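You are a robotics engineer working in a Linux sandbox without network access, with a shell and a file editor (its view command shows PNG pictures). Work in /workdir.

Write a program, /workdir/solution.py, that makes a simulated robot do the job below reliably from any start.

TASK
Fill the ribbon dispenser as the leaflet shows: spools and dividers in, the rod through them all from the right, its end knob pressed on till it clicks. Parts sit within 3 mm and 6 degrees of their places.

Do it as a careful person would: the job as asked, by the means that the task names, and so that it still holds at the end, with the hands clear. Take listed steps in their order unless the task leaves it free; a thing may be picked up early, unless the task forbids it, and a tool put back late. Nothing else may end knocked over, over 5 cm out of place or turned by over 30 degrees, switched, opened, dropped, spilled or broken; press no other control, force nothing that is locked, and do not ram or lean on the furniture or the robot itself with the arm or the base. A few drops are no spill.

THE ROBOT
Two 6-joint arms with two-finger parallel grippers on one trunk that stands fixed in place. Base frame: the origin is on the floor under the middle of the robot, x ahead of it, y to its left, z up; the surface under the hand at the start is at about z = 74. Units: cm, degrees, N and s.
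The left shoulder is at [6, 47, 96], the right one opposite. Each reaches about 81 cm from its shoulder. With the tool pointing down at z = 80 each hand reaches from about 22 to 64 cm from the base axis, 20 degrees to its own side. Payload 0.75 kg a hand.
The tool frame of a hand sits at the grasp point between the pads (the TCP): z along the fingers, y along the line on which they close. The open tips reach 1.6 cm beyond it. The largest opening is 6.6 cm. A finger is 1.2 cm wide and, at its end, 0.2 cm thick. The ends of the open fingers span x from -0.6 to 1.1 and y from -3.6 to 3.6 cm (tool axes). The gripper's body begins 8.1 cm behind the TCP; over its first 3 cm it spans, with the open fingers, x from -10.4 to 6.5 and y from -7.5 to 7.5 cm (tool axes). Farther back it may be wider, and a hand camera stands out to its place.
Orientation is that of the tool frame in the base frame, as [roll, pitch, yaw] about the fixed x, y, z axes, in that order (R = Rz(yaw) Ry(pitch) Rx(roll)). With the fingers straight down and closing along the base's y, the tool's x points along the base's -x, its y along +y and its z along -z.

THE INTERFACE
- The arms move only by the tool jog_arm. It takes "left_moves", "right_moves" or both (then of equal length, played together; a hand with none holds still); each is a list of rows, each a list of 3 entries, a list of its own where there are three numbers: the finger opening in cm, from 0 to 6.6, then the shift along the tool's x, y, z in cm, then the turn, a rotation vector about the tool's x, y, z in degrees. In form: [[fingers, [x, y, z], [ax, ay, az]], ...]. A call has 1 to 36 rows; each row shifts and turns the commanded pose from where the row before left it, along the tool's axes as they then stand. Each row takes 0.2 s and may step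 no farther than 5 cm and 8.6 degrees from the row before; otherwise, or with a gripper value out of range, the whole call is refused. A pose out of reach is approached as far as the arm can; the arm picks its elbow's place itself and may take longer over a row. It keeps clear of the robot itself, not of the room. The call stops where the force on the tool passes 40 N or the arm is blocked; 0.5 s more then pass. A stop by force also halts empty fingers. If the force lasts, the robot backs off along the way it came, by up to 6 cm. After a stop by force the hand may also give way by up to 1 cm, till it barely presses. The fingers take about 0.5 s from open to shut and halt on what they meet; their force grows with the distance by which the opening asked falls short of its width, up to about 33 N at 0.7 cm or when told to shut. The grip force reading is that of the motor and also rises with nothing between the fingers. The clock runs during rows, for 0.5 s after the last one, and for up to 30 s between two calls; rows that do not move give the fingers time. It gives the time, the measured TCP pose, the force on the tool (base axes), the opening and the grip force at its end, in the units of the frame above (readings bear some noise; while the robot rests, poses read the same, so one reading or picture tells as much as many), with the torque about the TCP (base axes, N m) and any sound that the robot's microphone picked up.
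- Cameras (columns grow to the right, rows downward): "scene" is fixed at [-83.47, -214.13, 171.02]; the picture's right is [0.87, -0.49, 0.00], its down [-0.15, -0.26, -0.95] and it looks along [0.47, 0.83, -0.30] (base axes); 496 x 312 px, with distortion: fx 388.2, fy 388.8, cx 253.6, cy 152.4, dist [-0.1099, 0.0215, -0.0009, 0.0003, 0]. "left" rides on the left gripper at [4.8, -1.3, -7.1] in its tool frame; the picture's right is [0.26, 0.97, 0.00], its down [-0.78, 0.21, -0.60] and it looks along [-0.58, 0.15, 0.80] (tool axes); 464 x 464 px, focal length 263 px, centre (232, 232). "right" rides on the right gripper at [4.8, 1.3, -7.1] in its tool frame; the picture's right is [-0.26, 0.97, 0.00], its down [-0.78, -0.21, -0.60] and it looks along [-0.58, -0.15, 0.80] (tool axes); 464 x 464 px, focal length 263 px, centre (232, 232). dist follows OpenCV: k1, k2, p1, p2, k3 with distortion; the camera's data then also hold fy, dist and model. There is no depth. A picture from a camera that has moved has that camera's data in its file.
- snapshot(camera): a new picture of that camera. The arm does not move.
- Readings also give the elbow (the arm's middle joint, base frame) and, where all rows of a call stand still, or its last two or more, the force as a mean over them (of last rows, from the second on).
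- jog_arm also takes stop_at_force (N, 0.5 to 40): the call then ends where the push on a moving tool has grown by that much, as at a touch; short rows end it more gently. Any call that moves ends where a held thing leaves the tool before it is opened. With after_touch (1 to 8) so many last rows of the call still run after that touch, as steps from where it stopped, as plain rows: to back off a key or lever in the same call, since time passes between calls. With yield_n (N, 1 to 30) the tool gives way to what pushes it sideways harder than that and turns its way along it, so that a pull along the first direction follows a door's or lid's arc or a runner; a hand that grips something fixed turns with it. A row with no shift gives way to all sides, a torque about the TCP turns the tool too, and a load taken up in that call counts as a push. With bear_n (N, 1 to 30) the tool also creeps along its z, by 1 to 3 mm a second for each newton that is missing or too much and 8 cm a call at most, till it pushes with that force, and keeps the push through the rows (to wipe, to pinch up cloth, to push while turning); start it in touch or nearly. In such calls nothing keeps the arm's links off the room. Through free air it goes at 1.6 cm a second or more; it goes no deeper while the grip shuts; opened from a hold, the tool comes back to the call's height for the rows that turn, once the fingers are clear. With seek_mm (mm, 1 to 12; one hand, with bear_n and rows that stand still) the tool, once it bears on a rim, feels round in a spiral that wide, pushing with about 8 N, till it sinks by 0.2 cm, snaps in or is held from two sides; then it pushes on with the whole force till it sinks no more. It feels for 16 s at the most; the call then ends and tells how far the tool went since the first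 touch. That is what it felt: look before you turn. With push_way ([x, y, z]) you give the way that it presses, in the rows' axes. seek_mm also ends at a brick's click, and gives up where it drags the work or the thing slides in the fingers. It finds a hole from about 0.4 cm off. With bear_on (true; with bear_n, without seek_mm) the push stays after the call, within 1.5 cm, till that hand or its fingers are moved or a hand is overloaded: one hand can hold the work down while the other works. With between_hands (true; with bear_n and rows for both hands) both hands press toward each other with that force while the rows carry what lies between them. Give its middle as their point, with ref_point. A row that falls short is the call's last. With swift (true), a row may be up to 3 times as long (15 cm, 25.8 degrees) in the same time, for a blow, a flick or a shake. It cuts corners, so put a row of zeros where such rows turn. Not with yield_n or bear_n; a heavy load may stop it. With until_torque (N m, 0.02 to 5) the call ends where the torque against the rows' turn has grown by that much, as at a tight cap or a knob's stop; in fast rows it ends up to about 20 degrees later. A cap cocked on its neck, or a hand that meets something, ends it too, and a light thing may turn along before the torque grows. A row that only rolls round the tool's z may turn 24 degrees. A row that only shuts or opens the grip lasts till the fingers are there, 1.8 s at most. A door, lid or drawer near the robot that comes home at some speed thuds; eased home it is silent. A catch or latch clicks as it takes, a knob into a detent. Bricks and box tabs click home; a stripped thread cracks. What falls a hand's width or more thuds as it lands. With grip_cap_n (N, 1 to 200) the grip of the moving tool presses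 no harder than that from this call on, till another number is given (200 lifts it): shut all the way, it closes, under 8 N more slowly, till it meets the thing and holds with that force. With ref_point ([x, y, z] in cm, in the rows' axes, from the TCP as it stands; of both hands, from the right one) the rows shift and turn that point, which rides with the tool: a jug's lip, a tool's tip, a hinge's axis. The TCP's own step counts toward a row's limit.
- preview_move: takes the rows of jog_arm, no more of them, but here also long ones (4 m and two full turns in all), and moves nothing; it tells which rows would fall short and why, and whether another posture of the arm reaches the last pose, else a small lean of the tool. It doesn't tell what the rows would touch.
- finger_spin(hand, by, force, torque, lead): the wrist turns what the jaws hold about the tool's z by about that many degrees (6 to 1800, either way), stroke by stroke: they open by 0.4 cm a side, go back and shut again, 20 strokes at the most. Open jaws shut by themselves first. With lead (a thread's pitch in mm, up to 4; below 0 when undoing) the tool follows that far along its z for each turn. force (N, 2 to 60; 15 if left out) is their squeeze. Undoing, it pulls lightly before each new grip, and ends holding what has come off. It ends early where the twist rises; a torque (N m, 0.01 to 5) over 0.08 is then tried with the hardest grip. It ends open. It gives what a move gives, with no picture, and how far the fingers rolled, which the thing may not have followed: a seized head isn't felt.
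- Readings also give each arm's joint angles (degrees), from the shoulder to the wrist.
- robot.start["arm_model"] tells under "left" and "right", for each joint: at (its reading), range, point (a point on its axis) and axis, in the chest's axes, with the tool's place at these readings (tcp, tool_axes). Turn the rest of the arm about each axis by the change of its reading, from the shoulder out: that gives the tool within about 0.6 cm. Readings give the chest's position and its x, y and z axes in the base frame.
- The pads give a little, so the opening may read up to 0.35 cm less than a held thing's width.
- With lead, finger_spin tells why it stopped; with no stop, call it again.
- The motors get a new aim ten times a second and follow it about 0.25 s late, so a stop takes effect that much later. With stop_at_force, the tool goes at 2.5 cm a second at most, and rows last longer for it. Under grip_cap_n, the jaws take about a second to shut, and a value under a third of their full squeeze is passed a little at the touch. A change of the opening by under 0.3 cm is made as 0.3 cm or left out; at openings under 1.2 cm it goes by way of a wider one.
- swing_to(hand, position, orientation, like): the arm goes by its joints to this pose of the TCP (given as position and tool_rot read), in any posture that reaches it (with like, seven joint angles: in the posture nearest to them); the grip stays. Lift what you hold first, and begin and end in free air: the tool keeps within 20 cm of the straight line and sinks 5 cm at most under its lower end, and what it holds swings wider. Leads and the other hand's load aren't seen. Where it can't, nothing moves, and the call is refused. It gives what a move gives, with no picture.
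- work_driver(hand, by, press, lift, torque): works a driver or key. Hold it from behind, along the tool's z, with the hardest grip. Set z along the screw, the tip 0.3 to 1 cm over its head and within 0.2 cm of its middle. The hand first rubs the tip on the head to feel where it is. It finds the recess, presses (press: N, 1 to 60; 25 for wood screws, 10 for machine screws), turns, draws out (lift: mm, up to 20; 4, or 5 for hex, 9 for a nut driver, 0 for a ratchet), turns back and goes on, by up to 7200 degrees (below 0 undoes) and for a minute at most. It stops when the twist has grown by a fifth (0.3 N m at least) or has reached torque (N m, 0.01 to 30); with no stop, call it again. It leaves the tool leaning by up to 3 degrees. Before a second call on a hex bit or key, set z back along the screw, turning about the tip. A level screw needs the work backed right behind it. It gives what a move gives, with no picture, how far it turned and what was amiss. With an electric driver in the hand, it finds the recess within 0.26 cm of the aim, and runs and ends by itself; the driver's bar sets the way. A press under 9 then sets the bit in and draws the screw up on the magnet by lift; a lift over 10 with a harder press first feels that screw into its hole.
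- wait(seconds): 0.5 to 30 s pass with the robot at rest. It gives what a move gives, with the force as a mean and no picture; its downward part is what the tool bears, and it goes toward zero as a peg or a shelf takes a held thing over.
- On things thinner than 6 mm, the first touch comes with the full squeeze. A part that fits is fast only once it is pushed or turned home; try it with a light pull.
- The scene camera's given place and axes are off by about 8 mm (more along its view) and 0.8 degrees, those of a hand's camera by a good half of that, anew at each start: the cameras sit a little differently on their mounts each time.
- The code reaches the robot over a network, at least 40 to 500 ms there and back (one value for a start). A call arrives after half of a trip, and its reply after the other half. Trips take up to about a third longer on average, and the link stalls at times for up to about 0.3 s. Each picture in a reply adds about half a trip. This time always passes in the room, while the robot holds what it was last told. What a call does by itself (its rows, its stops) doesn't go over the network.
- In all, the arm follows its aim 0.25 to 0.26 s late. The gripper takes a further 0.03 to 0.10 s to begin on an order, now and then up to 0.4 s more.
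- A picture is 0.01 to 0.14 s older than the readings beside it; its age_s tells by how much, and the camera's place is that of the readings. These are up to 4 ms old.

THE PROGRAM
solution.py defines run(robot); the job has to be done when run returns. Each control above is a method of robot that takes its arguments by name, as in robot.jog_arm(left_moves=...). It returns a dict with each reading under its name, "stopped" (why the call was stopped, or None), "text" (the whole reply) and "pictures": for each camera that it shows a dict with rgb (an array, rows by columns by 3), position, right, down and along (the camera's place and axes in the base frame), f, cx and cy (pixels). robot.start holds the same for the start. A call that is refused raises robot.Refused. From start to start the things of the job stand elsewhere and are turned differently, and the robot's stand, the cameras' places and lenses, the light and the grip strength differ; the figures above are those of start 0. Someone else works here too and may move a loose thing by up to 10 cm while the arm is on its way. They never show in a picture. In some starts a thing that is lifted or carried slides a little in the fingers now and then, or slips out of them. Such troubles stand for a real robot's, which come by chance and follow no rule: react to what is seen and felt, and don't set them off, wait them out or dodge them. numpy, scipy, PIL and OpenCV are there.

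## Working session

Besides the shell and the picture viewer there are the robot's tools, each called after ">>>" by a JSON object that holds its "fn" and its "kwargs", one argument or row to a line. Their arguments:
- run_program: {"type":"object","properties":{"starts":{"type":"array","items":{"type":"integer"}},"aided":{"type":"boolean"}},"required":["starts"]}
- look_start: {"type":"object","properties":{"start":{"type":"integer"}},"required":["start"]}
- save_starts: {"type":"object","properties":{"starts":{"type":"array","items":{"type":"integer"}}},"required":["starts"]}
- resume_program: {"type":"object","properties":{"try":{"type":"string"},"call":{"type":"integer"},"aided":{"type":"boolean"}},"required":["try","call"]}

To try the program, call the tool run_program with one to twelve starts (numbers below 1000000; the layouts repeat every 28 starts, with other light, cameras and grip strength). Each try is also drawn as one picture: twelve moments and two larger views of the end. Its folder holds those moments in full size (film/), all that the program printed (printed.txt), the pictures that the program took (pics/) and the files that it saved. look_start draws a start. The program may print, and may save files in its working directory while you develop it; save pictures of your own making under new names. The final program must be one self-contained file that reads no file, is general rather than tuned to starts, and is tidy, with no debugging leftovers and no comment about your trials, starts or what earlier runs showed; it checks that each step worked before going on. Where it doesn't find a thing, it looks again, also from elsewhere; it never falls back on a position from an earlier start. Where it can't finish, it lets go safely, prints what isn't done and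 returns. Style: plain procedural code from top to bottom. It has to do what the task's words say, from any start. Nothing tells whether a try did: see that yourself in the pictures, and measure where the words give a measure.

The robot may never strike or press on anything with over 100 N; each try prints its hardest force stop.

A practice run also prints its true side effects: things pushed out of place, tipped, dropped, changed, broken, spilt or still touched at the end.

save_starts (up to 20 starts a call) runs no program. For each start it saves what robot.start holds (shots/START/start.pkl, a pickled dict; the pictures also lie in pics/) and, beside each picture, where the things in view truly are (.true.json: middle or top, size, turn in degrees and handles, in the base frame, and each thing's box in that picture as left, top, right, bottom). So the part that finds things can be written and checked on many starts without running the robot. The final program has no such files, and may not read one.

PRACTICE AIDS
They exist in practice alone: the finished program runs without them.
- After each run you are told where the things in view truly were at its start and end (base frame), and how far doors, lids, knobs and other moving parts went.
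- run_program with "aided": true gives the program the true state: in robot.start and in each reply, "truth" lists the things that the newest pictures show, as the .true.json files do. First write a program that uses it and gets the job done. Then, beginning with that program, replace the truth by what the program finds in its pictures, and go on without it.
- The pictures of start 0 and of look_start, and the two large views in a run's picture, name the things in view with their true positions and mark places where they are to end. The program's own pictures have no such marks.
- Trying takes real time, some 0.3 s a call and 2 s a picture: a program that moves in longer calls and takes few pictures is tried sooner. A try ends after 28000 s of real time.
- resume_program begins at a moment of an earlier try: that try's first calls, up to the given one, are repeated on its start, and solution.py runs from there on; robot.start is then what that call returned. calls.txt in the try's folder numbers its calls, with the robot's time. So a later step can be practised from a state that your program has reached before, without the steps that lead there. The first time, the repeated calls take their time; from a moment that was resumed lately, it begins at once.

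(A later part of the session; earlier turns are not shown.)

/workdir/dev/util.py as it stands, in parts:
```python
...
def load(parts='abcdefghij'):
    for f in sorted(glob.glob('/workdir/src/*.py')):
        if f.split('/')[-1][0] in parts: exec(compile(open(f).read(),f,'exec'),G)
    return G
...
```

```bash
cd /workdir && cat src/h_divider.py src/i_spool.py src/j_rod.py; cat dev/hooks.py dev/main.py dev/res.py build.py lg.sh ov.py
```

```text
# ---------------------------------------------------------------- the dividers

DIVIDER_GRIP = pinch((-0.9, 0, 5.4), leaning(50), Y)
HAND_OVER = pose((-8.5, -2, 5), turn(Z, 90))
ABOUT_FACE = pose(axes=turn(Z, 180))


def fetch_divider(job, divider):
    """The right hand takes a divider from the rack and gives it to the left one, which reaches the holder."""
    left, right = job.left, job.right
    go_near(job, left, backed(HAND_OVER @ ABOUT_FACE @ DIVIDER_GRIP, 10))
    take(job, right, divider, divider.pose @ DIVIDER_GRIP, 1.9, 0.4)
    lift(job, right, 3.2)
    travel(job, right, holding(right, HAND_OVER))
    look_with_both(job, right)
    right.hold = right.hold @ ABOUT_FACE
    carry_along(right)
    take(job, left, divider, divider.pose @ DIVIDER_GRIP, 1.9, 0.4)
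    let_go(job, right, 1.9, 7)


def insert_divider(job, divider, slot):
    """Line a divider up over its slot, and feel it in between the holder's walls."""
    left = job.left
    hover = joints_for(left, holding(left, seat_of(job, slot, 4.4)))
    set_fingers(job, job.right, WIDE_OPEN)
    watch(job, job.right, seat_of(job, slot, 4)[:3, 3], 70, 30, 24, avoid=load_at(left, hover))
    travel(job, left, tool_pose(left, hover))
    look_with_both(job, left)
    for attempt, x in enumerate((0, 0, 0, 0.08, -0.08, 0, 0.16, -0.16)):
        if attempt % 2 == 0:
            steady(job, left, seat_of(job, slot, 3.6), (0.12, 0.1, 0.15))
            look_with_both(job, left, 0.5)
            steady(job, left, seat_of(job, slot, 3.6), (0.12, 0.1, 0.15))
        steady(job, left, seat_of(job, slot, 2.65, x), (0.06, 0.15, 0.15), tries=4)
        bring(job, left, seat_of(job, slot, 1.9, x), 0.5, touching=True)
        if in_holder(job, divider)[2, 3] < 2.13:
            break
    else:
        raise Trouble(f"the {divider.name} does not go into its slot")
    bring(job, left, seat_of(job, slot, FLOOR_Z + 0.05), 0.5, touching=True)
    look_with_both(job, left)
    let_go(job, left, 1.5)
    relocate(job, divider, [look(job, job.right)])


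def place_divider(job, number):
    divider = job.things[f"divider {number + 1}"]
    fetch_divider(job, divider)
    insert_divider(job, divider, SLOTS[number])
# ---------------------------------------------------------------- the spools

FACE_DEPTH = 1.55               # from a spool's middle to the fingertips on its faces
RELEASE = (-2.85, 0, 6.55), 55
OPEN_SPOTS = ((2.3, 14), (2.3, 20), (2.3, 28), (-8, 20.5), (-8, 28))
SEARCH_SPOTS = ((6, 26), (18, 16), (0, 36), (20, 34), (-4, 16), (28, 24), (8, 44), (10, 2), (0, -18))


def lies_flat(spool):
    return abs(spool.pose[2, 1]) > 0.7


def seek_spool(job, spool):
    """Look for a spool from one place after another, first where it was last."""
    set_fingers(job, job.left, WIDE_OPEN)
    for x, y in (spool.pose[:2, 3], *SEARCH_SPOTS):
        watch(job, job.left, np.array([x, y, 2]), -15, 10, 33)
        if find_spool(job, spool, look(job, job.left)):
            return
    raise Trouble(f"the {spool.name} spool is not to be seen")


def face_grips(spool):
    """(cost, tool, opening) for pinching the faces of a standing spool."""
    axis = unit(spool.pose[:3, 1] * [1, 1, 0])
    for closing, tilt, opening in product((axis, -axis), range(-60, 61, 10), (3.8, 3.0)):
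        approach = turn(closing, -tilt) @ -Z
        tool = pinch(spool.pose[:3, 3] - FACE_DEPTH * approach, approach, closing)
        yield abs(tilt - 10) / 100 + (3.8 - opening), tool, opening


def rim_grips(spool):
    """(cost, tool, opening) for taking a spool across its rim."""
    middle, axis = spool.pose[:3, 3], unit(spool.pose[:3, 1] * [1, 1, 0])
    if lies_flat(spool):
        ways = [(turn(Z, yaw), tilt, abs(abs(tilt) - 45) / 50)
                for tilt in (-55, -45, -35, 35, 45, 55) for yaw in range(0, 360, 15)]
    else:
        ways = [(turn(side, roll) @ np.c_[side, np.cross(Z, side), Z], tilt, (abs(tilt) + 2 * abs(roll)) / 100)
                for side in (axis, -axis) for tilt in range(-45, 46, 15) for roll in range(-30, 31, 15)]
    for (axes, tilt, cost), opening in product(ways, (WIDE_OPEN, 5.9)):
        approach = axes @ leaning(tilt)
        tip = middle + 0.8 * approach + 0.25 * abs(np.sin(tilt * DEG)) * axes[:, 2]
        yield cost + (WIDE_OPEN - opening), pinch(tip, approach, axes[:, 1]), opening


def grip_cost(arm, tool, opening, things):
    """How awkward it is to come in straight to this grip; infinite where that cannot be done."""
    stations = [joints_for(arm, backed(tool, distance)) for distance in (0, 2, 5.5)]
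    spare = min(map(reserve, stations + [joints_for(arm, shifted(tool, 4 * Z))]))
    if spare < 0:
        return np.inf
    room = 1.3
    for joints in stations:
        room = clearance(arm_things(arm, joints, opening), things, 0.2, room)
        if room < 0.2:
            return np.inf
    return 0.5 / room + 4 / (spare + 3) + np.abs(stations[0] - arm.joints).max() / 400


def best_grips(job, arm, thing, grips):
    """The (cost, tool, opening) that can be done, the best first."""
    things = obstacles(job, arm, but=[thing.name])
    rated = [(cost + grip_cost(arm, tool, opening, things), tool, opening) for cost, tool, opening in grips]
    return sorted((grip for grip in rated if grip[0] < np.inf), key=lambda grip: grip[0])


def upright_hold(hold):
    """The same hold on a spool's rim, its frame spun so that x runs across the fingers and z toward the hand."""
    axis = hold[:3, 1]
    across = unit(Y - axis * axis[1])
    across *= -np.sign(np.cross(across, axis)[2])
    return pose(hold[:3, 3], np.c_[across, axis, np.cross(across, axis)])


def standing_places(job, spool, hold):
    """(cost, tool, opening) for standing a spool, held by its rim, in a cradle or on the open board."""
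    places = [(0, (x, y, 2.7), yaw) for x, y in CRADLES for yaw in (0, 180)]
    places += [(0.6, (x, y, 2.52), yaw) for x, y in OPEN_SPOTS for yaw in range(0, 360, 30)]
    others = [thing for thing in besides(job, spool.name) if thing.name != "board"]
    for cost, place, yaw in places:
        where = pose(place, turn(Z, yaw))
        room = clearance([make_thing("", spool.shape, where)], others, 1.2)
        if room > 1.2:
            yield cost + 3 / room, where @ inverse(hold), WIDE_OPEN


def stand_up(job, spool):
    """Take a spool by its rim and stand it where its faces can be pinched."""
    left, plans = job.left, []
    for cost, tool, opening in best_grips(job, left, spool, rim_grips(spool))[:12]:
        places = best_grips(job, left, spool, standing_places(job, spool, upright_hold(inverse(tool) @ spool.pose)))
        plans += [(cost + place[0], tool, opening) for place in places[:1]]
    if not plans:
        raise Trouble(f"the {spool.name} spool cannot be gripped where it is")
    take(job, left, spool, *min(plans, key=lambda plan: plan[0])[1:], 2 * SPOOL_RADIUS)
    lift(job, left, 3)
    locate_held(job, left, [look(job, left)])
    left.hold = upright_hold(left.hold)
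    places = best_grips(job, left, spool, standing_places(job, spool, left.hold))
    if not places:
        raise Trouble(f"there is no place to stand the {spool.name} spool")
    where = places[0][1] @ left.hold
    travel(job, left, holding(left, shifted(where, 3.5 * Z)))
    locate_held(job, left, [look(job, left)])
    steady(job, left, shifted(where, 0.8 * Z), 0.2)
    steady(job, left, where, (0.2, 0.2, 0.12), tries=3)
    let_go(job, left, WIDE_OPEN)
    spool.lost = not relocate(job, spool, [look(job, left)])


def bay_middle(job, colour):
    """Midway between the faces that bound a bay."""
    into = inverse(job.things["holder"].pose)
    faces = [7.7, -7.7] + [apply(into @ thing.pose, 4 * Z)[1] + side for thing in dividers(job) for side in (0.2, -0.2)]
    return (min(y for y in faces if y > BAYS[colour]) + max(y for y in faces if y < BAYS[colour])) / 2


def lay_spool(job, spool):
    """Guide a spool in between the dividers and let it go where the fingers have no more room."""
    left = job.left
    release = pinch(RELEASE[0], leaning(RELEASE[1]), Y)
    travel(job, left, seat_of(job, BAYS[spool.name], 0) @ backed(release, 5.2))
    view = look(job, left)
    locate_holder(job, [view])
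    locate_held(job, left, [view])
    for thing in dividers(job):
        locate(job, thing, [view], spread((0.03, 0.03, 0.01), (1, 0.1, 0.3)))
    for distance in (4.8, 2.2, 0):
        goal = seat_of(job, bay_middle(job, spool.name), 0) @ release @ pose((TIP - left.hold[:3, 3]) * [1, 1, 0])
        settle(job, left, backed(goal, distance), (0.15, 0.09, 0.15), tries=4)
    let_go(job, left, 3.0)
    set_fingers(job, left, 5.0)
    spool.pose = seat_of(job, BAYS[spool.name], AXIS_Z)
    locate(job, spool, [look(job, left)], spread(0.2, (2, 0.1, 2)))


def place_spool(job, colour):
    spool = job.things[colour]
    for _ in range(2):
        if spool.lost:
            seek_spool(job, spool)
        grips = [] if lies_flat(spool) else best_grips(job, job.left, spool, face_grips(spool))
        if grips and grips[0][0] < 2.5:
            break
        stand_up(job, spool)
    take(job, job.left, spool, *grips[0][1:], 2 * SPOOL_HALF)
    lift(job, job.left, 3)
    lay_spool(job, spool)
# ---------------------------------------------------------------- the rod and its knob

ROD_GRIP = pinch(0.5 * leaning(40, 90), leaning(40, 90), -X)
KNOB_GRIP = pinch(0.4 * leaning(40, -90), leaning(40, -90), X)
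ROD_HOME = ROD_TIP - 1 - HALF_LENGTH    # where the rod's tip is once its head lies on the holder


def rod_at(job, y):
    """The rod on the holder's axis with its tip at this y."""
    return seat_of(job, y - ROD_TIP, AXIS_Z)


def tip_of(job, rod):
    return apply(in_holder(job, rod), ROD_TIP * Y)


def insert_rod(job):
    rod, right = job.things["rod"], job.right
    set_fingers(job, job.left, WIDE_OPEN)
    watch(job, job.left, np.array([-2, -13, 3]), -45, 35, 26)
    take(job, right, rod, rod.pose @ ROD_GRIP, 3.8, 2.4)
    lift(job, right, 3)
    look_with_both(job, right, 0.5)
    travel(job, right, holding(right, rod_at(job, -HALF_LENGTH - 2)))
    for y in (-HALF_LENGTH - 1.2, -HALF_LENGTH - 0.4):
        look_with_both(job, right, 0.4)
        steady(job, right, rod_at(job, y), (0.1, 0.2, 0.1), ROD_TIP * Y)
    for y in np.linspace(-HALF_LENGTH + 1.2, ROD_HOME, 12):
        bring(job, right, rod_at(job, y), 0.5, stop_at_force=10)
        if tip_of(job, rod)[1] < y - 0.5:
            raise Trouble("the rod jams")
    look_with_both(job, right, 0.4)


def nudge(job, shifts):
    """Shift the commanded tools, by side, without waiting for them to get there; returns the reply."""
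    aims = {}
    for side, shift in shifts.items():
        arm = job.arms[side]
        change = joints_for(arm, shifted(tool_pose(arm), shift)) - arm.joints
        aims[side] = [backward(arm, arm.command) + part * change for part in (0.33, 0.67, 1)]
    return send(job, aims)


def fetch_knob(job):
    knob, left = job.things["knob"], job.left
    take(job, left, knob, knob.pose @ KNOB_GRIP, 3.8, 2.4)
    lift(job, left, 3)
    travel(job, left, holding(left, seat_of(job, ROD_HOME + 3, AXIS_Z)))
    for y in (ROD_HOME + 2, ROD_HOME + 1.2):
        view = look(job, left)
        locate_holder(job, [view])
        locate_held(job, left, [view])
        steady(job, left, seat_of(job, y, AXIS_Z), (0.08, 0.15, 0.1), -Y)
    bring(job, left, seat_of(job, ROD_HOME + 0.4, AXIS_Z), 0.3, touching=True)


def press_knob(job):
    along = job.things["holder"].pose[:3, 1]
    for _ in range(10):
        reply = nudge(job, {"left": -0.25 * along, "right": 0.25 * along})
        say(reply["text"] if _ == 0 else '', in_holder(job, job.things["knob"])[:3, 3], p6(in_holder(job, job.things["rod"])), p6(job.things["knob"].pose))
        if "click" in reply["text"]:
            say(reply["text"])
            break
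    look(job, job.left), look(job, job.right)
    for arm in job.arms.values():
        slide(job, arm, tool_pose(arm), touching=True)
    for arm in job.arms.values():
        let_go(job, arm, 4)
    look(job, job.left), look(job, job.right)
# ---- dev hooks
import sys,time,pickle,traceback
sys.path.insert(0,'/workdir/dev')
import util as _u
np.set_printoptions(suppress=True,linewidth=200,precision=2)
DEV=Record(n=0,t0=time.time(),log=open('log.txt','w'),pic=0,job=None,sim=0,truth=None,cpu=0)
def say(*a):
    print(f'[{DEV.n}]',*a,file=DEV.log,flush=True)
def tell(*a):
    print(f'[{DEV.n}]',*a);say(*a)
def p6(P):
    return f"{P[:3,3]} r{(Rotation.from_matrix(P[:3,:3]).as_euler('xyz',degrees=True)).round(1)}"
class Proxy:
    def __init__(s,r): s.r=r;s.start=r.start;s.Refused=r.Refused
    def __getattr__(s,k):
        f=getattr(s.r,k)
        def g(**kw):
            r=f(**kw);DEV.n+=1;DEV.sim=r.get('time',DEV.sim);DEV.last=r
            if 'truth' in r: DEV.truth=r['truth']
            if k!='snapshot':
                sides=[h for h in ('left','right') if h+'_moves' in kw]
                t=r['text'];extra=[l for l in t.split('\n') if any(w in l.lower() for w in ('sound','click','thud','stopped','left the','slid'))]
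                say('   ',k,' '.join(f"{h} {len(kw[h+'_moves'])} rows w{r[h+'_gripper_width']} gf{r[h+'_gripper_force']} F{r[h+'_force']}" for h in sides),{a:b for a,b in kw.items() if 'moves' not in a} or '',r['stopped'] or '',[e[:200] for e in extra] or '')
            return r
        return g
def _wrap(name,after):
    f=globals()[name]
    def g(*a,**k):
        r=f(*a,**k);after(r,*a,**k);return r
    globals()[name]=g
def _al(r,*a): DEV.fit=r
_wrap('align',_al)
def _lk(v,job,arm):
    DEV.pic+=1;v.tag=f'{DEV.n:03d}{arm.side[0]}';f=DEV.fit
    say(f'look {v.tag} share {f.share:.2f} sup {f.support:.0f} step {f.step[:3]} {f.step[3:]/DEG} off {arm.offsets} tool {p6(tool_pose(arm))}')
    DEV.views=getattr(DEV,'views',[])[-3:]+[v];_draw(job,v)
def _draw(job,v):
    if DRAW and hasattr(v,'tag'): cv2.imwrite(f'o{v.tag}.jpg',_u.overlay(v,besides(job),2,g=globals()),[1,88])
_wrap('look',_lk)
def _lo(r,job,thing,views,*a):
    f=DEV.fit;say(f'locate {thing.name} {r} share {f.share:.2f} sup {f.support:.0f} step {f.step[:3]} {f.step[3:]/DEG} -> {p6(thing.pose)}')
    if thing.name!='holder':
        for v in views: _draw(job,v)
_wrap('locate',_lo)
def _fs(r,job,c,v):
    say('find_spool',c.name,r,p6(c.pose) if r else '')
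    if r: _draw(job,v)
_wrap('find_spool',_fs)
def _sl(r,job,arm,goal,*a,**k):
    s,an=miss_at(arm,goal,TIP);say(f'  move {arm.side} miss {s} {an:.1f} tip {apply(tool_pose(arm),TIP)}'+(f' load {p6(arm.held.pose)}' if arm.held else ''))
_wrap('slide',_sl);_wrap('travel',_sl)
def _cc(r,job,arm): say('calibrate',arm.side,r,f'{DEV.fit.share:.2f}',DEV.fit.step[:3],DEV.fit.step[3:]/DEG)
_wrap('calibrate_camera',_cc)
def checkpoint(job,tag):
    r,job.robot=job.robot,None
    pickle.dump((job,DEV.n),open(f'ck_{tag}.pkl','wb'));job.robot=r
    say(f'=== checkpoint {tag} call {DEV.n} real {time.time()-DEV.t0:.0f} cpu {time.process_time():.0f} sim {DEV.sim}')
def restore(robot,path):
    job,DEV.n=pickle.load(open('/workdir/runs/'+path,'rb'));job.robot=Proxy(robot)
    return job
DRAW=True
def run(robot):
    job=make_job(Proxy(robot))
    try:
        find_kit(job);survey(job);checkpoint(job,'survey')
        for n in range(4):
            place_divider(job,n);checkpoint(job,f'div{n}')
        travel(job,job.right,pinch((-8,-26,16),-Z,Y))
        for c in BAYS:
            place_spool(job,c);checkpoint(job,c)
        insert_rod(job);checkpoint(job,'rod')
        fetch_knob(job);checkpoint(job,'knob')
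        press_knob(job)
    except Exception:
        tell(traceback.format_exc()[-900:])
def run(robot):
    job=restore(robot,'012_start3/ck_purple.pkl')
    try:
        insert_rod(job);checkpoint(job,'rod')
        fetch_knob(job);checkpoint(job,'knob')
        press_knob(job)
    except Exception:
        tell(traceback.format_exc()[-900:])
# usage: build.py [tail file]  -> solution.py
import sys,glob
parts=[open(f).read().rstrip('\n') for f in sorted(glob.glob('/workdir/src/*.py'))]
s='\n\n\n'.join(parts)+'\n'
for f in sys.argv[1:]: s+='\n\n'+open(f).read()
compile(s,'solution.py','exec')
open('/workdir/solution.py','w').write(s)
print(len(s.splitlines()),'lines')
#!/bin/bash
# lg.sh run from to  [pattern-to-drop]: compact log between call numbers
awk -v a=$2 -v b=$3 '{n=substr($1,2)+0; if($1 ~ /^\[[0-9]+\]$/) cur=n; if(cur>=a && cur<=b) print}' /workdir/runs/$(printf %03d $1)_*/log.txt | grep -vE "${4:-^NONE}" | sed -E 's/  +/ /g; s/\[ /[/g; s/ \]/]/g' | cut -c1-${W:-190}
import cv2,numpy as np,sys,glob
# usage: ov.py run cols scale tag...   (overlay pictures of a dev run -> v/a.png)
d=glob.glob(f'/workdir/runs/{int(sys.argv[1]):03d}_*')[0];cols,sc=int(sys.argv[2]),float(sys.argv[3]);ims=[]
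for t in sys.argv[4:]:
    t,*crop=t.split(':')
    im=cv2.imread(sorted(glob.glob(f'{d}/o{t}*.jpg'))[0])
    if crop: x,y,w=map(int,crop[0].split(','));im=cv2.resize(im[y:y+w,x:x+w],(928,928),interpolation=cv2.INTER_CUBIC)
    im=cv2.resize(im,None,fx=sc,fy=sc,interpolation=cv2.INTER_AREA);cv2.putText(im,t,(5,18),0,0.6,(0,255,255),2);ims.append(im)
while len(ims)%cols: ims.append(np.zeros_like(ims[0]))
cv2.imwrite('/workdir/v/a.png',np.vstack([np.hstack(ims[i:i+cols]) for i in range(0,len(ims),cols)]))
```

```bash
cd /workdir && ls runs/ && ls runs/013_start3 | head -50 && W=230 ./lg.sh 13 355 420 "locate holder" | cut -c1-230
```

```text
002_start1
004_start0
005_start0
006_start1
007_start0
008_start3
009_start3
010_start0
011_start1
012_start3
013_start3
calls.txt
ck_knob.pkl
ck_rod.pkl
film
film.png
log.txt
o336r.jpg
o338r.jpg
o342l.jpg
o343r.jpg
o345l.jpg
o346r.jpg
o350l.jpg
o351r.jpg
o368l.jpg
o369r.jpg
o372l.jpg
o375l.jpg
o380l.jpg
o383l.jpg
o397l.jpg
o398r.jpg
o405l.jpg
o406r.jpg
pics
printed.txt
solution.py
[355] jog_arm right 2 rows w2.23 gf24.7 F[-0.4, -0.4, 0.0] 
[355] move right miss [-0.04 0.05 0.02] 0.2 tip [-0.12 -28.28 3.53] load [-0.13 -28.78 3.92] r[0.1 -0. -0.1]
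[356] jog_arm right 7 rows w2.23 gf24.9 F[-3.1, -1.4, 1.7] {'stop_at_force': 10} 
[356] move right miss [-0.06 0.02 -0.08] 0.3 tip [-0.14 -26.71 3.42] load [-0.15 -27.21 3.82] r[-0.2 0.2 -0.2]
[357] jog_arm right 7 rows w2.23 gf24.4 F[-3.6, -2.2, 1.8] {'stop_at_force': 10} 
[357] move right miss [-0.03 -0.01 -0.06] 0.3 tip [-0.09 -25.14 3.44] load [-0.11 -25.65 3.84] r[-0.2 0.2 -0.1]
[358] jog_arm right 7 rows w2.23 gf25.1 F[-2.6, -2.3, 0.8] {'stop_at_force': 10} 
[358] move right miss [-0.02 -0.07 -0.02] 0.4 tip [-0.07 -23.6 3.48] load [-0.09 -24.1 3.88] r[-0.3 0.2 -0.1]
[359] jog_arm right 7 rows w2.23 gf25.0 F[-3.1, -2.1, 0.6] {'stop_at_force': 10} 
[359] move right miss [-0.03 -0. 0.08] 0.1 tip [-0.08 -21.93 3.58] load [-0.1 -22.43 3.98] r[0. 0. -0.4]
[360] jog_arm right 7 rows w2.23 gf25.0 F[-3.5, -3.1, 1.5] {'stop_at_force': 10} 
[360] move right miss [-0.03 -0.13 -0.03] 0.6 tip [-0.07 -20.46 3.47] load [-0.09 -20.96 3.87] r[-0.3 -0.5 -0.3]
[361] jog_arm right 7 rows w2.23 gf25.3 F[-3.5, -3.1, 1.8] {'stop_at_force': 10} 
[361] move right miss [0.02 -0.01 -0.05] 0.5 tip [-0.02 -18.74 3.46] load [-0.04 -19.24 3.85] r[-0.3 -0.4 -0.3]
[362] jog_arm right 7 rows w2.23 gf24.8 F[-3.4, -3.3, 0.7] {'stop_at_force': 10} 
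[362] move right miss [-0.01 0.01 -0.06] 0.3 tip [-0.04 -17.13 3.45] load [-0.05 -17.63 3.85] r[-0.2 -0.2 -0.1]
[363] jog_arm right 7 rows w2.23 gf25.3 F[-3.8, -4.0, 2.6] {'stop_at_force': 10} 
[363] move right miss [0.06 -0.02 -0.03] 0.5 tip [0.05 -15.55 3.48] load [0.03 -16.05 3.88] r[-0.4 -0.2 0.1]
[364] jog_arm right 7 rows w2.23 gf24.7 F[-3.5, -4.1, 2.1] {'stop_at_force': 10} 
[364] move right miss [-0.03 0.09 -0.09] 0.2 tip [-0.03 -13.84 3.41] load [-0.05 -14.34 3.81] r[-0.1 -0.1 -0.2]
[365] jog_arm right 7 rows w2.23 gf25.1 F[-4.7, -4.4, 2.9] {'stop_at_force': 10} 
[365] move right miss [-0.01 -0.11 -0.08] 0.3 tip [-0.01 -12.44 3.42] load [-0.03 -12.95 3.82] r[-0.1 -0.2 -0.3]
[366] jog_arm right 7 rows w2.23 gf25.3 F[-4.9, -5.2, 4.7] {'stop_at_force': 10} 
[366] move right miss [-0.02 -0.16 -0.09] 0.3 tip [-0.02 -10.9 3.41] load [-0.03 -11.4 3.81] r[-0.2 -0.3 -0.2]
[367] jog_arm right 7 rows w2.23 gf25.3 F[-5.6, -7.7, 3.8] {'stop_at_force': 10} 
[367] move right miss [0.01 -0.13 -0.08] 0.4 tip [0.03 -9.26 3.43] load [0.01 -9.76 3.83] r[-0.3 -0.2 -0.1]
[368] look 368l share 0.68 sup 298 step [-0.01 0.03 0.02] [-0.06 0.01 0.05] off [0.15 0.08 -0.28 -1.45 -0.17 1.18] tool [-10.41 -5.95 17.25] r[-179.9 25.6 135.1]
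[369] look 369r share 0.68 sup 132 step [-0. 0.04 0.04] [-0.02 0.03 0.] off [0.25 -0.06 0.52 -1.04 -0.45 0.65] tool [0.08 -9.94 4.89] r[-179.2 39.4 -89.9]
[369] locate rod True share 0.62 sup 20 step [0.04 -0. 0.02] [-0.02 0. -0.01] -> [0.09 -9.7 3.8] r[-0.3 -0.2 -0.1]
[369] === checkpoint rod call 369 real 249 cpu 9 sim 769.9
[370] jog_arm left 2 rows w3.79 gf0.0 F[0.3, -0.8, -0.4] 
[371] jog_arm left 19 rows w3.79 gf0.0 F[2.2, -0.9, -2.4] 
[371] move left miss [0.63 -0.32 0.66] 1.7 tip [-6.37 18.46 5.93]
[372] look 372l share 0.73 sup 261 step [-0.01 0.08 0.01] [-0.1 -0.02 0.03] off [0.16 0.1 -0.24 -1.48 -0.19 1.2] tool [-6.4 19.31 7.34] r[178. 39.9 89.5]
[372] locate knob True share 0.68 sup 63 step [-0. 0.08 -0.01] [0.16 -0.04 -0.03] -> [-7. 15.58 1.35] r[0.2 -0. -0.]
[373] jog_arm left 7 rows w3.79 gf0.0 F[-1.9, 1.9, 1.0] 
[373] move left miss [0.28 0.2 -0.13] 0.9 tip [-6.72 17.06 2.76]
[374] jog_arm left 2 rows w3.79 gf0.0 F[3.1, -1.2, -2.9] 
[374] move left miss [0. 0.12 -0.06] 0.6 tip [-7. 16.99 2.83]
[375] look 375l share 0.71 sup 186 step [0.01 0.04 -0.] [-0.05 -0.01 -0.01] off [0.17 0.1 -0.23 -1.49 -0.19 1.2] tool [-6.96 17.82 4.25] r[-179.8 39.7 90.6]
[375] locate knob True share 0.67 sup 66 step [-0. -0.05 -0.] [0.72 0.03 0.44] -> [-7. 15.54 1.35] r[0.9 -0. 0.4]
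[376] jog_arm left 6 rows w3.79 gf0.0 F[-2.4, 1.6, 2.4] 
[376] move left miss [0.08 0.01 -0.03] 0.1 tip [-6.93 15.29 1.02]
[377] jog_arm left 2 rows w2.3 gf24.7 F[0.3, 0.5, 1.2] 
[378] jog_arm left 6 rows w2.3 gf24.9 F[1.8, -0.7, -2.7] 
[378] move left miss [-0.05 0.16 -0.03] 0.4 tip [-6.92 15.36 3.99] load [-6.93 15.7 4.32] r[1.3 0. 0.6]
[379] jog_arm left 7 rows w2.3 gf24.8 F[-2.7, 0.1, 0.9] 
[379] move left miss [0.06 0.19 -0.14] 0.3 tip [0.14 13.02 3.43] load [0.14 13.36 3.76] r[0.2 0.2 -0.2]
[380] look 380l share 0.75 sup 115 step [0.06 0.04 -0.01] [-0.04 0.11 0.04] off [0.18 0.1 -0.22 -1.48 -0.17 1.21] tool [0.19 13.84 4.83] r[-180. 39.8 89.8]
[380] locate knob True share 0.72 sup 38 step [-0.29 -0.01 0.05] [-0.08 1.81 -0.07] -> [0.18 13.15 3.88] r[2. 0.1 -0.1]
[381] jog_arm left 2 rows w2.3 gf24.8 F[-2.0, 0.6, 1.6] 
[381] move left miss [-0.04 0.17 -0.16] 0.5 tip [0.07 12.25 3.25] load [0.07 12.33 3.74] r[0.1 0.4 -0.3]
[382] jog_arm left 2 rows w2.3 gf25.0 F[3.2, -0.9, -2.9] 
[382] move left miss [-0. 0.03 0.04] 0.3 tip [0.11 12.11 3.45] load [0.1 12.2 3.94] r[-0. -0.3 -0.2]
[383] look 383l share 0.74 sup 127 step [0.03 0.06 -0.] [-0.05 0.05 0.04] off [0.2 0.1 -0.21 -1.48 -0.15 1.22] tool [0.13 12.99 4.86] r[179.5 41.8 89.3]
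[383] locate knob True share 0.80 sup 43 step [0.01 -0. 0.03] [-0.17 -1.04 -0.2] -> [0.13 12.25 3.9] r[-1.1 -0.3 -0.]
[384] jog_arm left 2 rows w2.3 gf25.3 F[-3.7, 2.0, 1.3] 
[384] move left miss [-0.18 0.03 -0.01] 0.3 tip [-0.06 11.3 3.43] load [-0.07 11.38 3.89] r[-0.1 0.2 -0.2]
[385] jog_arm left 2 rows w2.3 gf25.2 F[-1.0, 0.0, 1.1] 
[385] move left miss [0.07 -0.04 0.05] 0.3 tip [0.2 11.24 3.49] load [0.19 11.32 3.95] r[-0. -0.3 -0.3]
[386] jog_arm left 6 rows w2.3 gf24.7 F[-3.1, 2.1, 1.9] 
[386] move left miss [-0.02 -0.05 -0.11] 0.2 tip [0.1 10.42 3.33] load [0.09 10.5 3.79] r[-0.1 0.1 -0.3]
[386] === checkpoint knob call 386 real 277 cpu 12 sim 803.8
[387] jog_arm left 3 rows w2.3 gf24.9 F[-1.4, 2.3, 2.4] right 3 rows w2.23 gf25.5 F[-5.6, -8.7, 5.4] 
[387] time: 805.4
left_position: [37.48, 20.06, 79.83]
left_tool_rot: [179.3, 41.6, 89.6]
left_force: [-1.4, 2.3, 2.4]
left_moment: [0.02, -0.03, -0.13]
left_gripper_width: 2.3
left_gripper_force: 24.9
left_joint angles: [23.6, 26.0, 0.0, 122.5, 75.3, 38.7, -131.2]
left_elbow: [22.9, 39.6, 120.4]
right_position: [36.55, -0.54, 79.69]
right_tool_rot: [-179.6, 39.3, -89.3]
right_force: [-5.6, -8.7, 5.4]
right_moment: [-0.14, 0.05, 0.05]
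right_gripper_width: 2.23
right_gripper_force: 25.5
right_joint angles: [47.9, 39.2, 0.0, 93.6, 59.4, 29.6, -91.4]
right_elbow: [21.8, -29.52, 115.49]
left joints allow a turn about the tool's z of: [40.0, -300.0]
right joints allow a turn about the tool's z of: [260.0, -80.0]
chest position: [-0.01, 0.0, 96.01]
chest axes: [[1.0, 0.0, 0.0002], [0.0, 1.0, 0.0001], [-0.0002, -0.0001, 1.0]] [0.05 10.36 3.78] [0.02 -9.74 3.8] r[-0.3 -0. 0.1] [0.16 10.42 3.78] r[-0.1 -0. -0.]
[388] jog_arm left 3 rows w2.3 gf24.8 F[-5.7, 7.3, 3.9] right 3 rows w2.23 gf24.9 F[-9.2, -13.5, 6.9] 
[388] [0.07 10.36 3.7] [0.05 -9.73 3.8] r[-0.6 0. 0.] [0.18 10.41 3.7] r[0. 0.4 0.5]
[389] jog_arm left 3 rows w2.3 gf25.2 F[-5.9, 9.7, 4.6] right 3 rows w2.23 gf24.8 F[-10.2, -19.7, 12.0] 
[389] [0.17 10.34 3.6] [0.15 -9.68 3.8] r[-0.6 0. 0.1] [0.28 10.4 3.6] r[0.1 0.5 0.6]
[390] jog_arm left 3 rows w2.3 gf24.6 F[-5.9, 9.6, 6.7] right 3 rows w2.23 gf25.3 F[-10.6, -18.4, 11.1] 
[390] [0.2 10.24 3.52] [0.22 -9.62 3.78] r[-0.6 0. 0.1] [0.32 10.29 3.52] r[0.2 0.5 0.7]
[391] jog_arm left 3 rows w2.3 gf25.4 F[-5.0, 10.8, 5.3] right 3 rows w2.26 gf25.1 F[-10.7, -20.0, 11.4] 
[391] [0.37 10.11 3.55] [0.38 -9.47 3.79] r[-0.8 0.1 -0.] [0.48 10.17 3.55] r[0.3 0.5 1.]
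[392] jog_arm left 3 rows w2.3 gf25.0 F[-6.4, 12.9, 6.9] right 3 rows w2.26 gf25.0 F[-12.4, -24.2, 13.8] 
[392] [0.41 10.15 3.51] [0.46 -9.41 3.8] r[-0.9 0.1 0.] [0.52 10.2 3.51] r[0.4 0.6 1.1]
[393] jog_arm left 3 rows w2.3 gf25.0 F[-7.9, 17.0, 8.5] right 3 rows w2.26 gf25.1 F[-12.3, -24.9, 13.3] 
[393] [0.59 10.17 3.5] [0.62 -9.35 3.77] r[-1. -0. -0.1] [0.7 10.22 3.5] r[0.6 0.5 1.5]
[394] jog_arm left 3 rows w2.3 gf24.6 F[-5.0, 17.0, 7.2] right 3 rows w2.26 gf25.5 F[-12.2, -26.5, 14.8] 
[394] [0.72 10.2 3.46] [0.78 -9.23 3.77] r[-1. -0. -0.2] [0.83 10.25 3.46] r[0.7 0.4 1.7]
[395] jog_arm left 3 rows w2.3 gf25.1 F[-8.5, 19.6, 11.7] right 3 rows w2.26 gf24.8 F[-12.3, -27.7, 14.6] 
[395] [0.88 9.98 3.49] [0.95 -9.09 3.78] r[-1.1 -0.1 -0.3] [1. 10.03 3.49] r[0.6 0.2 1.8]
[396] jog_arm left 3 rows w2.3 gf24.9 F[-8.3, 22.5, 13.6] right 3 rows w2.26 gf25.3 F[-14.8, -30.4, 17.0] 
[396] [0.91 9.98 3.48] [0.97 -9.07 3.79] r[-1.2 0. -0.3] [1.02 10.04 3.48] r[0.6 0.3 1.8]
[397] look 397l share 0.04 sup 7 step [-0.01 0. -0.01] [-0. -0.01 0.] off [0.2 0.1 -0.21 -1.48 -0.15 1.22] tool [1.07 10.81 4.42] r[-179.9 40.1 91.5]
[398] look 398r share 0.05 sup 9 step [0.02 -0. 0.01] [-0. 0.01 0.] off [0.25 -0.06 0.52 -1.04 -0.45 0.65] tool [1.13 -9.19 4.85] r[-179.5 38.6 -90.4]
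[399] jog_arm left 2 rows w2.28 gf25.3 F[-2.9, 5.6, 5.6] 
[399] move left miss [0.2 0.26 0.07] 0.6 tip [1.29 10.28 3.06] load [1.28 10.36 3.52] r[0.5 0.4 2.3]
[400] jog_arm right 2 rows w2.26 gf25.0 F[0.2, -1.3, 4.0] 
[400] move right miss [-0. -0.02 -0.01] 0.1 tip [1.29 -8.25 3.42] load [1.28 -8.77 3.79] r[-0.9 -0.4 -0.6]
[401] jog_arm left 2 rows w3.98 gf0.0 F[-0.6, 0.7, 0.2] 
[402] jog_arm left 7 rows w3.98 gf0.0 F[3.2, -2.3, -1.8] 
[402] move left miss [-0.1 -0.11 -0.25] 0.1 tip [1.11 13.45 6.62]
[403] jog_arm right 2 rows w4.06 gf0.0 F[0.3, 2.6, 0.6] 
[404] jog_arm right 7 rows w4.06 gf0.0 F[3.7, 3.5, -2.4] 
[404] move right miss [0.22 -0.28 -0.26] 0.4 tip [1.48 -11.73 7.07]
[405] look 405l share 0.10 sup 32 step [0.05 -0. 0.01] [0.01 0.06 -0.02] off [0.2 0.1 -0.21 -1.48 -0.15 1.22] tool [1.12 14.34 8.07] r[-179.6 40.1 92.1]
[406] look 406r share 0.07 sup 22 step [-0.03 -0.01 -0.01] [0.03 -0.04 -0.02] off [0.25 -0.06 0.52 -1.04 -0.45 0.65] tool [1.53 -12.42 8.54] r[-179.2 38.8 -90.7]
```

View /workdir/start0/pics/000_scene.png

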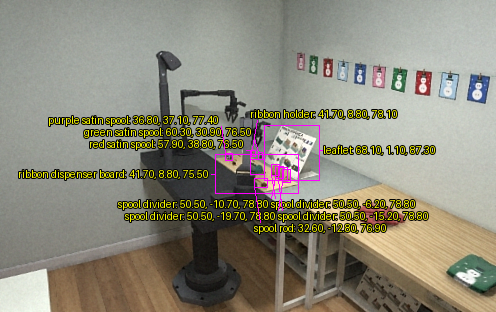

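```bash
cd /workdir && python3 ov.py 13 3 0.55 368l 369r 383l 397l 398r 405l; ls runs/013_start3/pics | tail -8; ls start0/pics shots | head -20
```

```text
448_left.json
448_left.png
449_right.json
449_right.png
456_left.json
456_left.png
457_right.json
457_right.png
shots:
0
1
10
11
12
13
14
15
16
17
18
19
2
20
21
22
23
24
25
```

View /workdir/v/a.png

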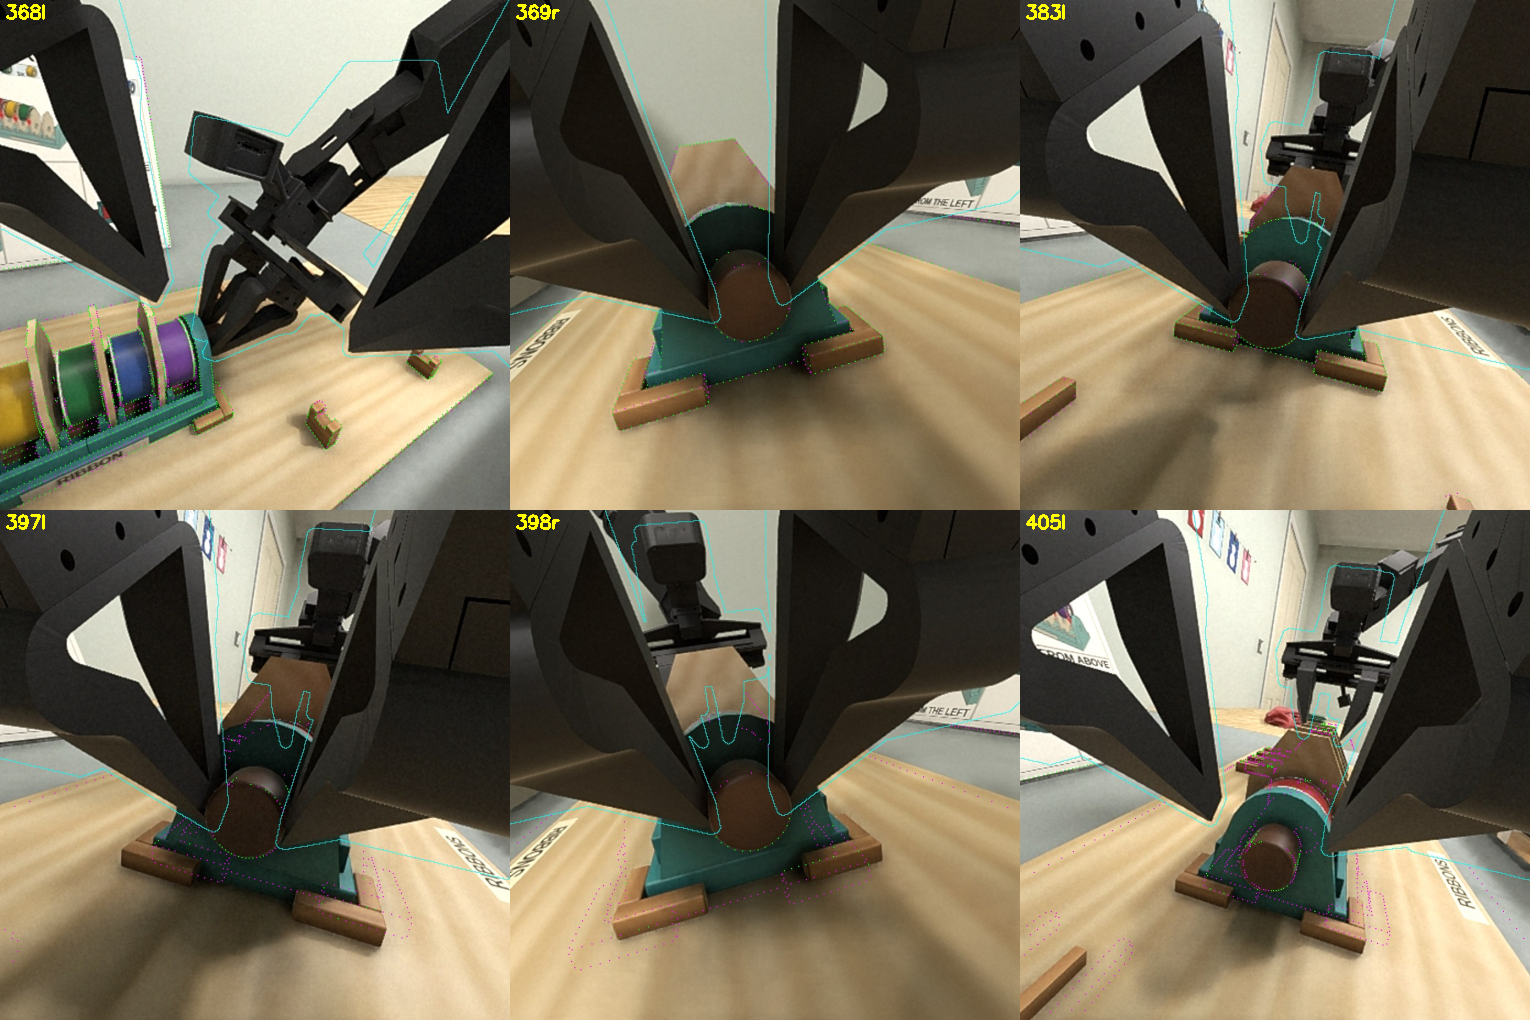

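```bash
cd /workdir && cat dev/sysid.py | head -60; cat dev/r2.py dev/r3.py dev/util.py; python3 -c "
import pickle
L=pickle.load(open('runs/007_start0/log.pkl','rb'));print(len(L),type(L[0]));print(L[5])"; sed -n 1,8p runs/013_start3/calls.txt | cut -c1-300; sed -n 388,392p runs/013_start3/calls.txt | cut -c1-600
```

```text
import sys,pickle
sys.path.insert(0,'/workdir/dev')
from util import *
globals().update(load('ab'))
L1,L2,L3,BEND=np.hypot(30,6),30.,20.,np.degrees(np.arctan2(6,30))
def fk(h,q):
    pl=turn(Z,-q[0]);up=pl@turn(Y,q[1]+BEND);fo=pl@turn(Y,q[1]+q[2]);ax=fo@turn(Z,-q[3])@turn(Y,q[4])@turn(Z,-q[5])
    return pose(np.array([6,47 if h=='left' else -47,96])+up[:,2]*L1+fo[:,2]*L2+ax[:,2]*L3,ax)
def ik(h,T):
    w=T[:3,3]-L3*T[:3,2]-[6,47 if h=='left' else -47,96];d=length(w)
    q1=-np.arctan2(w[1],w[0])/DEG;lean=np.arctan2(length(w[:2]),w[2])/DEG
    up=lean-np.arccos((L1**2+d*d-L2**2)/(2*L1*d))/DEG;fo=lean+np.arccos((L2**2+d*d-L1**2)/(2*L2*d))/DEG
    R=(turn(Z,-q1)@turn(Y,fo)).T@T[:3,:3]
    return np.array([q1,up-BEND,fo-up+BEND,-np.arctan2(R[1,2],R[0,2])/DEG,np.arccos(R[2,2])/DEG,-np.arctan2(R[2,1],-R[2,0])/DEG])
def rp(r,h): return pose(r[h+'_position'],Rotation.from_euler('xyz',r[h+'_tool_rot'],degrees=True).as_matrix())
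DOWN=np.diag([-1.,1,-1])
def run(robot):
    r=robot.start;log=[];H=('left','right')
    cmd={h:rp(r,h) for h in H};cq={h:ik(h,cmd[h]) for h in H}
    for h in H: print(h,cq[h].round(2),r[h+'_joint angles'])
    log.append(('start',dict(cq),r))
    def go(qs,n=1,tag='',**kw):
        mv={}
        for h,q in qs.items():
            rows=[]
            for k in range(n):
                T=fk(h,cq[h]+(q-cq[h])*(k+1)/n);s=step_between(cmd[h],T);cmd[h]=T
                rows.append([6.6,list(s[:3]),list(s[3:]/DEG)])
            cq[h]=q.copy();mv[h+'_moves']=rows
        r=robot.jog_arm(**mv,**kw);log.append((tag,{h:cq[h].copy() for h in H},r));return r
    def wait(t):
        r=robot.wait(seconds=t);log.append(('wait',{h:cq[h].copy() for h in H},r))
    wait(2);wait(5)
    rng=np.random.default_rng(0)
    q0={'left':ik('left',pose((40,8,90),turn(Y,-45)@DOWN)),'right':ik('right',pose((40,-22,90),turn(Z,90)@turn(Y,-40)@DOWN))}
    go(q0,16,'big')
    for t in (.5,1,2,4,8,16):wait(t)
    for d in [.25]*8+[-.25]*16+[.25]*8: go({h:cq[h]+d for h in H},1,'ramp')
    for i in range(40):
        go({h:q0[h]+rng.normal(size=6)*1.3 for h in H},int(rng.choice([2,2,5])),'rand')
        if i%5==4: wait(.5);wait(2)
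    for p,q in (((40,30,84),(45,-35,90)),((55,30,84),(30,-35,95)),((30,40,100),(50,-40,100))):
        q0={'left':ik('left',pose(p,DOWN)),'right':ik('right',pose(q,turn(Y,-20)@DOWN))}
        go(q0,20,'big')
        for i in range(12): go({h:q0[h]+rng.normal(size=6)*1.0 for h in H},2,'rand')
    q0={'left':ik('left',pose((42,23,82),DOWN))};go(q0,14,'big')
    r=go({'left':ik('left',pose((42,23,74),DOWN))},24,'touch',stop_at_force=8);print(r['text'])
    wait(.5);wait(3)
    for i in range(3):
        r=robot.jog_arm(left_moves=[[6.6,[0,0,-1],[0,0,0]]]*2);print(r['left_position'],r['left_tool_rot'],r['left_force']);log.append(('up',None,r))
    pickle.dump(log,open('log.pkl','wb'))
from r1 import *
import util
def setup(s):
    T=truth(s);O=np.array(T['ribbon holder']['centre'])*[1,1,0]+[0,0,74.9]
    job=mk(O[0],O[1])
    for n in range(4): job.things[f'divider {n+1}'].pose=pose((0,SLOTS[n],1.2))
    for c in BAYS:
        t=T.get(c+' satin spool')
        if t is None: continue
        flat=np.diff(t['foot_top_z'])[0]<3
        job.things[c]=make_thing(c,spool_shape(c),pose(t['centre']-O,turn(X,90) if flat else turn(Z,t['yaw']-90)))
    L=T.get('leaflet',dict(centre=[LEAF.get(s,(40,0))[0]+O[0],LEAF.get(s,(40,0))[1]+O[1],0],yaw=-90))
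    R=turn(Z,L['yaw']+90);job.things['leaflet']=make_thing('leaflet',leaflet_shape(),pose((L['centre']-O)*[1,1,0]-R@[9.65,0,0]+[0,0,-.9],R))
    job.left.joints=joints_for(job.left,pose((0,0,9))@DIVIDER_GRIP);job.right.joints=joints_for(job.right,pinch((-6,-30,18),-Z,Y))
    return job
LEAF={}
if __name__=='__main__':
  for s in range(28):
    job=setup(s);msg=f'{s:2d}';t0=time.time()
    for c in BAYS:
        if c not in job.things: continue
        sp=job.things[c];g=[] if lies_flat(sp) else best_grips(job,job.left,sp,face_grips(sp));k='face'
        if not g: g=best_grips(job,job.left,sp,rim_grips(sp));k='FLAT' if lies_flat(sp) else 'RIM '
        msg+=f' | {c[0]} {k} {len(g):3d} '+(f'{g[0][0]:.1f} t{angle_between(g[0][1][:3,2],-Z):2.0f} o{g[0][2]}' if g else '!!!!')
        sp.pose=pose((0,BAYS[c],3.9))
    print(msg,'%.1f'%(time.time()-t0),'L' if 'leaflet' in truth(s) else '')
from r2 import *
for s in (1,2,13,18,25,24,10,26,27,23,9):
    job=setup(s);left=job.left
    for c in BAYS:
        if c not in job.things: continue
        spool=job.things[c];g=[] if lies_flat(spool) else best_grips(job,left,spool,face_grips(spool));t0=time.time()
        if not g or g[0][0]>2:
            plans=[]
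            for cost, tool, opening in best_grips(job, left, spool, rim_grips(spool))[:12]:
                h=upright_hold(inverse(tool) @ spool.pose)
                places = best_grips(job, left, spool, standing_places(job, spool, h))
                plans += [(cost + p[0], tool, opening,p[1],p[1]@h) for p in places[:1]]
            if plans:
                b=min(plans,key=lambda p:p[0]);print(s,c,len(plans),'%.1f'%b[0],b[1][:3,2].round(2),joints_for(left,b[1]).round(),b[2],'->',b[4][:3,3],round(yaw_of(b[4])),joints_for(left,b[3]).round(),'%.1fs'%(time.time()-t0))
            else: print(s,c,'none')
        spool.pose=pose((0,BAYS[c],3.9))
import sys,glob,pickle,json,time
import numpy as np,cv2
G={}
def load(parts='abcdefghij'):
    for f in sorted(glob.glob('/workdir/src/*.py')):
        if f.split('/')[-1][0] in parts: exec(compile(open(f).read(),f,'exec'),G)
    return G
def overlay(view,things,s=2,others=(),gain=1.25,g=None):
    g=g or G
    im=np.clip(cv2.resize(view.rgb[...,::-1],None,fx=s,fy=s,interpolation=cv2.INTER_CUBIC)*gain,0,255).astype(np.uint8)
    m=cv2.resize(view.free,None,fx=s,fy=s,interpolation=cv2.INTER_NEAREST)
    im[cv2.morphologyEx(m,cv2.MORPH_GRADIENT,np.ones((2,2)))>0]=(255,255,0)
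    if things:
        e=g['visible_edges'](view,list(things),list(others))
        if len(e.points)>=4:
            off,sc=g['match_edges'](view,e,2)
            for u,o,c in zip((e.pixels+.5)*s-.5,off,sc):
                u=u.round().astype(int); im[u[1]:u[1]+2,u[0]:u[0]+2]=(0,255,0) if c>.2 and abs(o)<1 else (255,0,255)
    return im[::-1,::-1].copy()
def mont(ims,cols,out='/workdir/v/a.png'):
    H=max(i.shape[0] for i in ims);W=max(i.shape[1] for i in ims)
    ims=[cv2.copyMakeBorder(i,0,H-i.shape[0],0,W-i.shape[1],0) for i in ims]
    while len(ims)%cols: ims.append(np.zeros_like(ims[0]))
    cv2.imwrite(out,np.vstack([np.hstack(ims[i:i+cols]) for i in range(0,len(ims),cols)]))
def truth(s):
    T={}
    for c in ('scene','left','right'):
        for t in json.load(open(f'/workdir/shots/{s}/pics/000_{c}.true.json'))['things']:
            if t['name']!='spool divider': T[t['name']]=t
    return T
def start_view(s,h='left'):
    d=pickle.load(open(f'/workdir/shots/{s}/start.pkl','rb'));v=G['make_view'](d['pictures'][h])
    _,_,mount,true,share=[o for o in pickle.load(open('/workdir/dev/cams.pkl','rb')) if o[0]==s and o[1]==h][0]
    v.pose=true@mount
    for side in (1,-1):
        for c in G['finger_corners'](side,6.6): G['hide'](v,G['apply'](true,c),3)
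    return v,np.array(truth(s)['ribbon holder']['centre'])*[1,1,0]+[0,0,74.9]
144 <class 'tuple'>
('wait', {'left': array([ 63.01589711,  25.94498728,  96.75964962, -56.2113422 ,
        49.3047011 ,  98.50061148]), 'right': array([-19.65590243,  12.908779  , 115.35996197, -52.31980792,
        49.89400963, 104.83317214])}, {'stopped': None, 'text': 'time: 14.7\nleft_position: [40.1, 7.87, 90.2]\nleft_tool_rot: [179.5, 45.5, 179.5]\nleft_force: [0.9, -0.8, 1.5]\nleft_mean force: [0.76, -1.37, 1.23]\nleft_moment: [0.02, 0.0, 0.0]\nleft_gripper_width: 6.61\nleft_gripper_force: 0.0\nleft_joint angles: [63.1, 26.3, 0.0, 96.1, -56.5, 49.8, 98.1]\nleft_elbow: [14.4, 30.39, 120.3]\nright_position: [39.81, -21.62, 89.64]\nright_tool_rot: [179.2, 40.5, -90.3]\nright_force: [4.5, 2.3, -1.5]\nright_mean force: [4.01, 1.85, -1.25]\nright_moment: [-0.04, 0.03, 0.02]\nright_gripper_width: 6.61\nright_gripper_force: 0.1\nright_joint angles: [20.0, 13.7, 0.0, 115.3, 53.2, 49.9, -105.4]\nright_elbow: [18.11, -42.61, 123.71]\nchest position: [0.0, 0.02, 96.0]\nchest axes: [[1.0, 0.0, 0.0], [0.0, 1.0, 0.0], [0.0, 0.0, 1.0]]', 'time': 14.7, 'left_position': [40.1, 7.87, 90.2], 'left_tool_rot': [179.5, 45.5, 179.5], 'left_force': [0.9, -0.8, 1.5], 'left_mean force': [0.76, -1.37, 1.23], 'left_moment': [0.02, 0.0, 0.0], 'left_gripper_width': 6.61, 'left_gripper_force': 0.0, 'left_joint angles': [63.1, 26.3, 0.0, 96.1, -56.5, 49.8, 98.1], 'left_elbow': [14.4, 30.39, 120.3], 'right_position': [39.81, -21.62, 89.64], 'right_tool_rot': [179.2, 40.5, -90.3], 'right_force': [4.5, 2.3, -1.5], 'right_mean force': [4.01, 1.85, -1.25], 'right_moment': [-0.04, 0.03, 0.02], 'right_gripper_width': 6.61, 'right_gripper_force': 0.1, 'right_joint angles': [20.0, 13.7, 0.0, 115.3, 53.2, 49.9, -105.4], 'right_elbow':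 [18.11, -42.61, 123.71], 'chest position': [0.0, 0.02, 96.0], 'chest axes': [[1.0, 0.0, 0.0], [0.0, 1.0, 0.0], [0.0, 0.0, 1.0]], 'pictures': {}})
1 3.3 s jog_arm
2 6.6 s jog_arm
3 8.1 s jog_arm
4 8.5 s snapshot
5 10.2 s jog_arm
6 10.5 s snapshot
7 12.6 s jog_arm
8 13.0 s snapshot
388 806.8 s jog_arm
389 808.4 s jog_arm
390 809.9 s jog_arm
391 811.4 s jog_arm
392 812.9 s jog_arm
```

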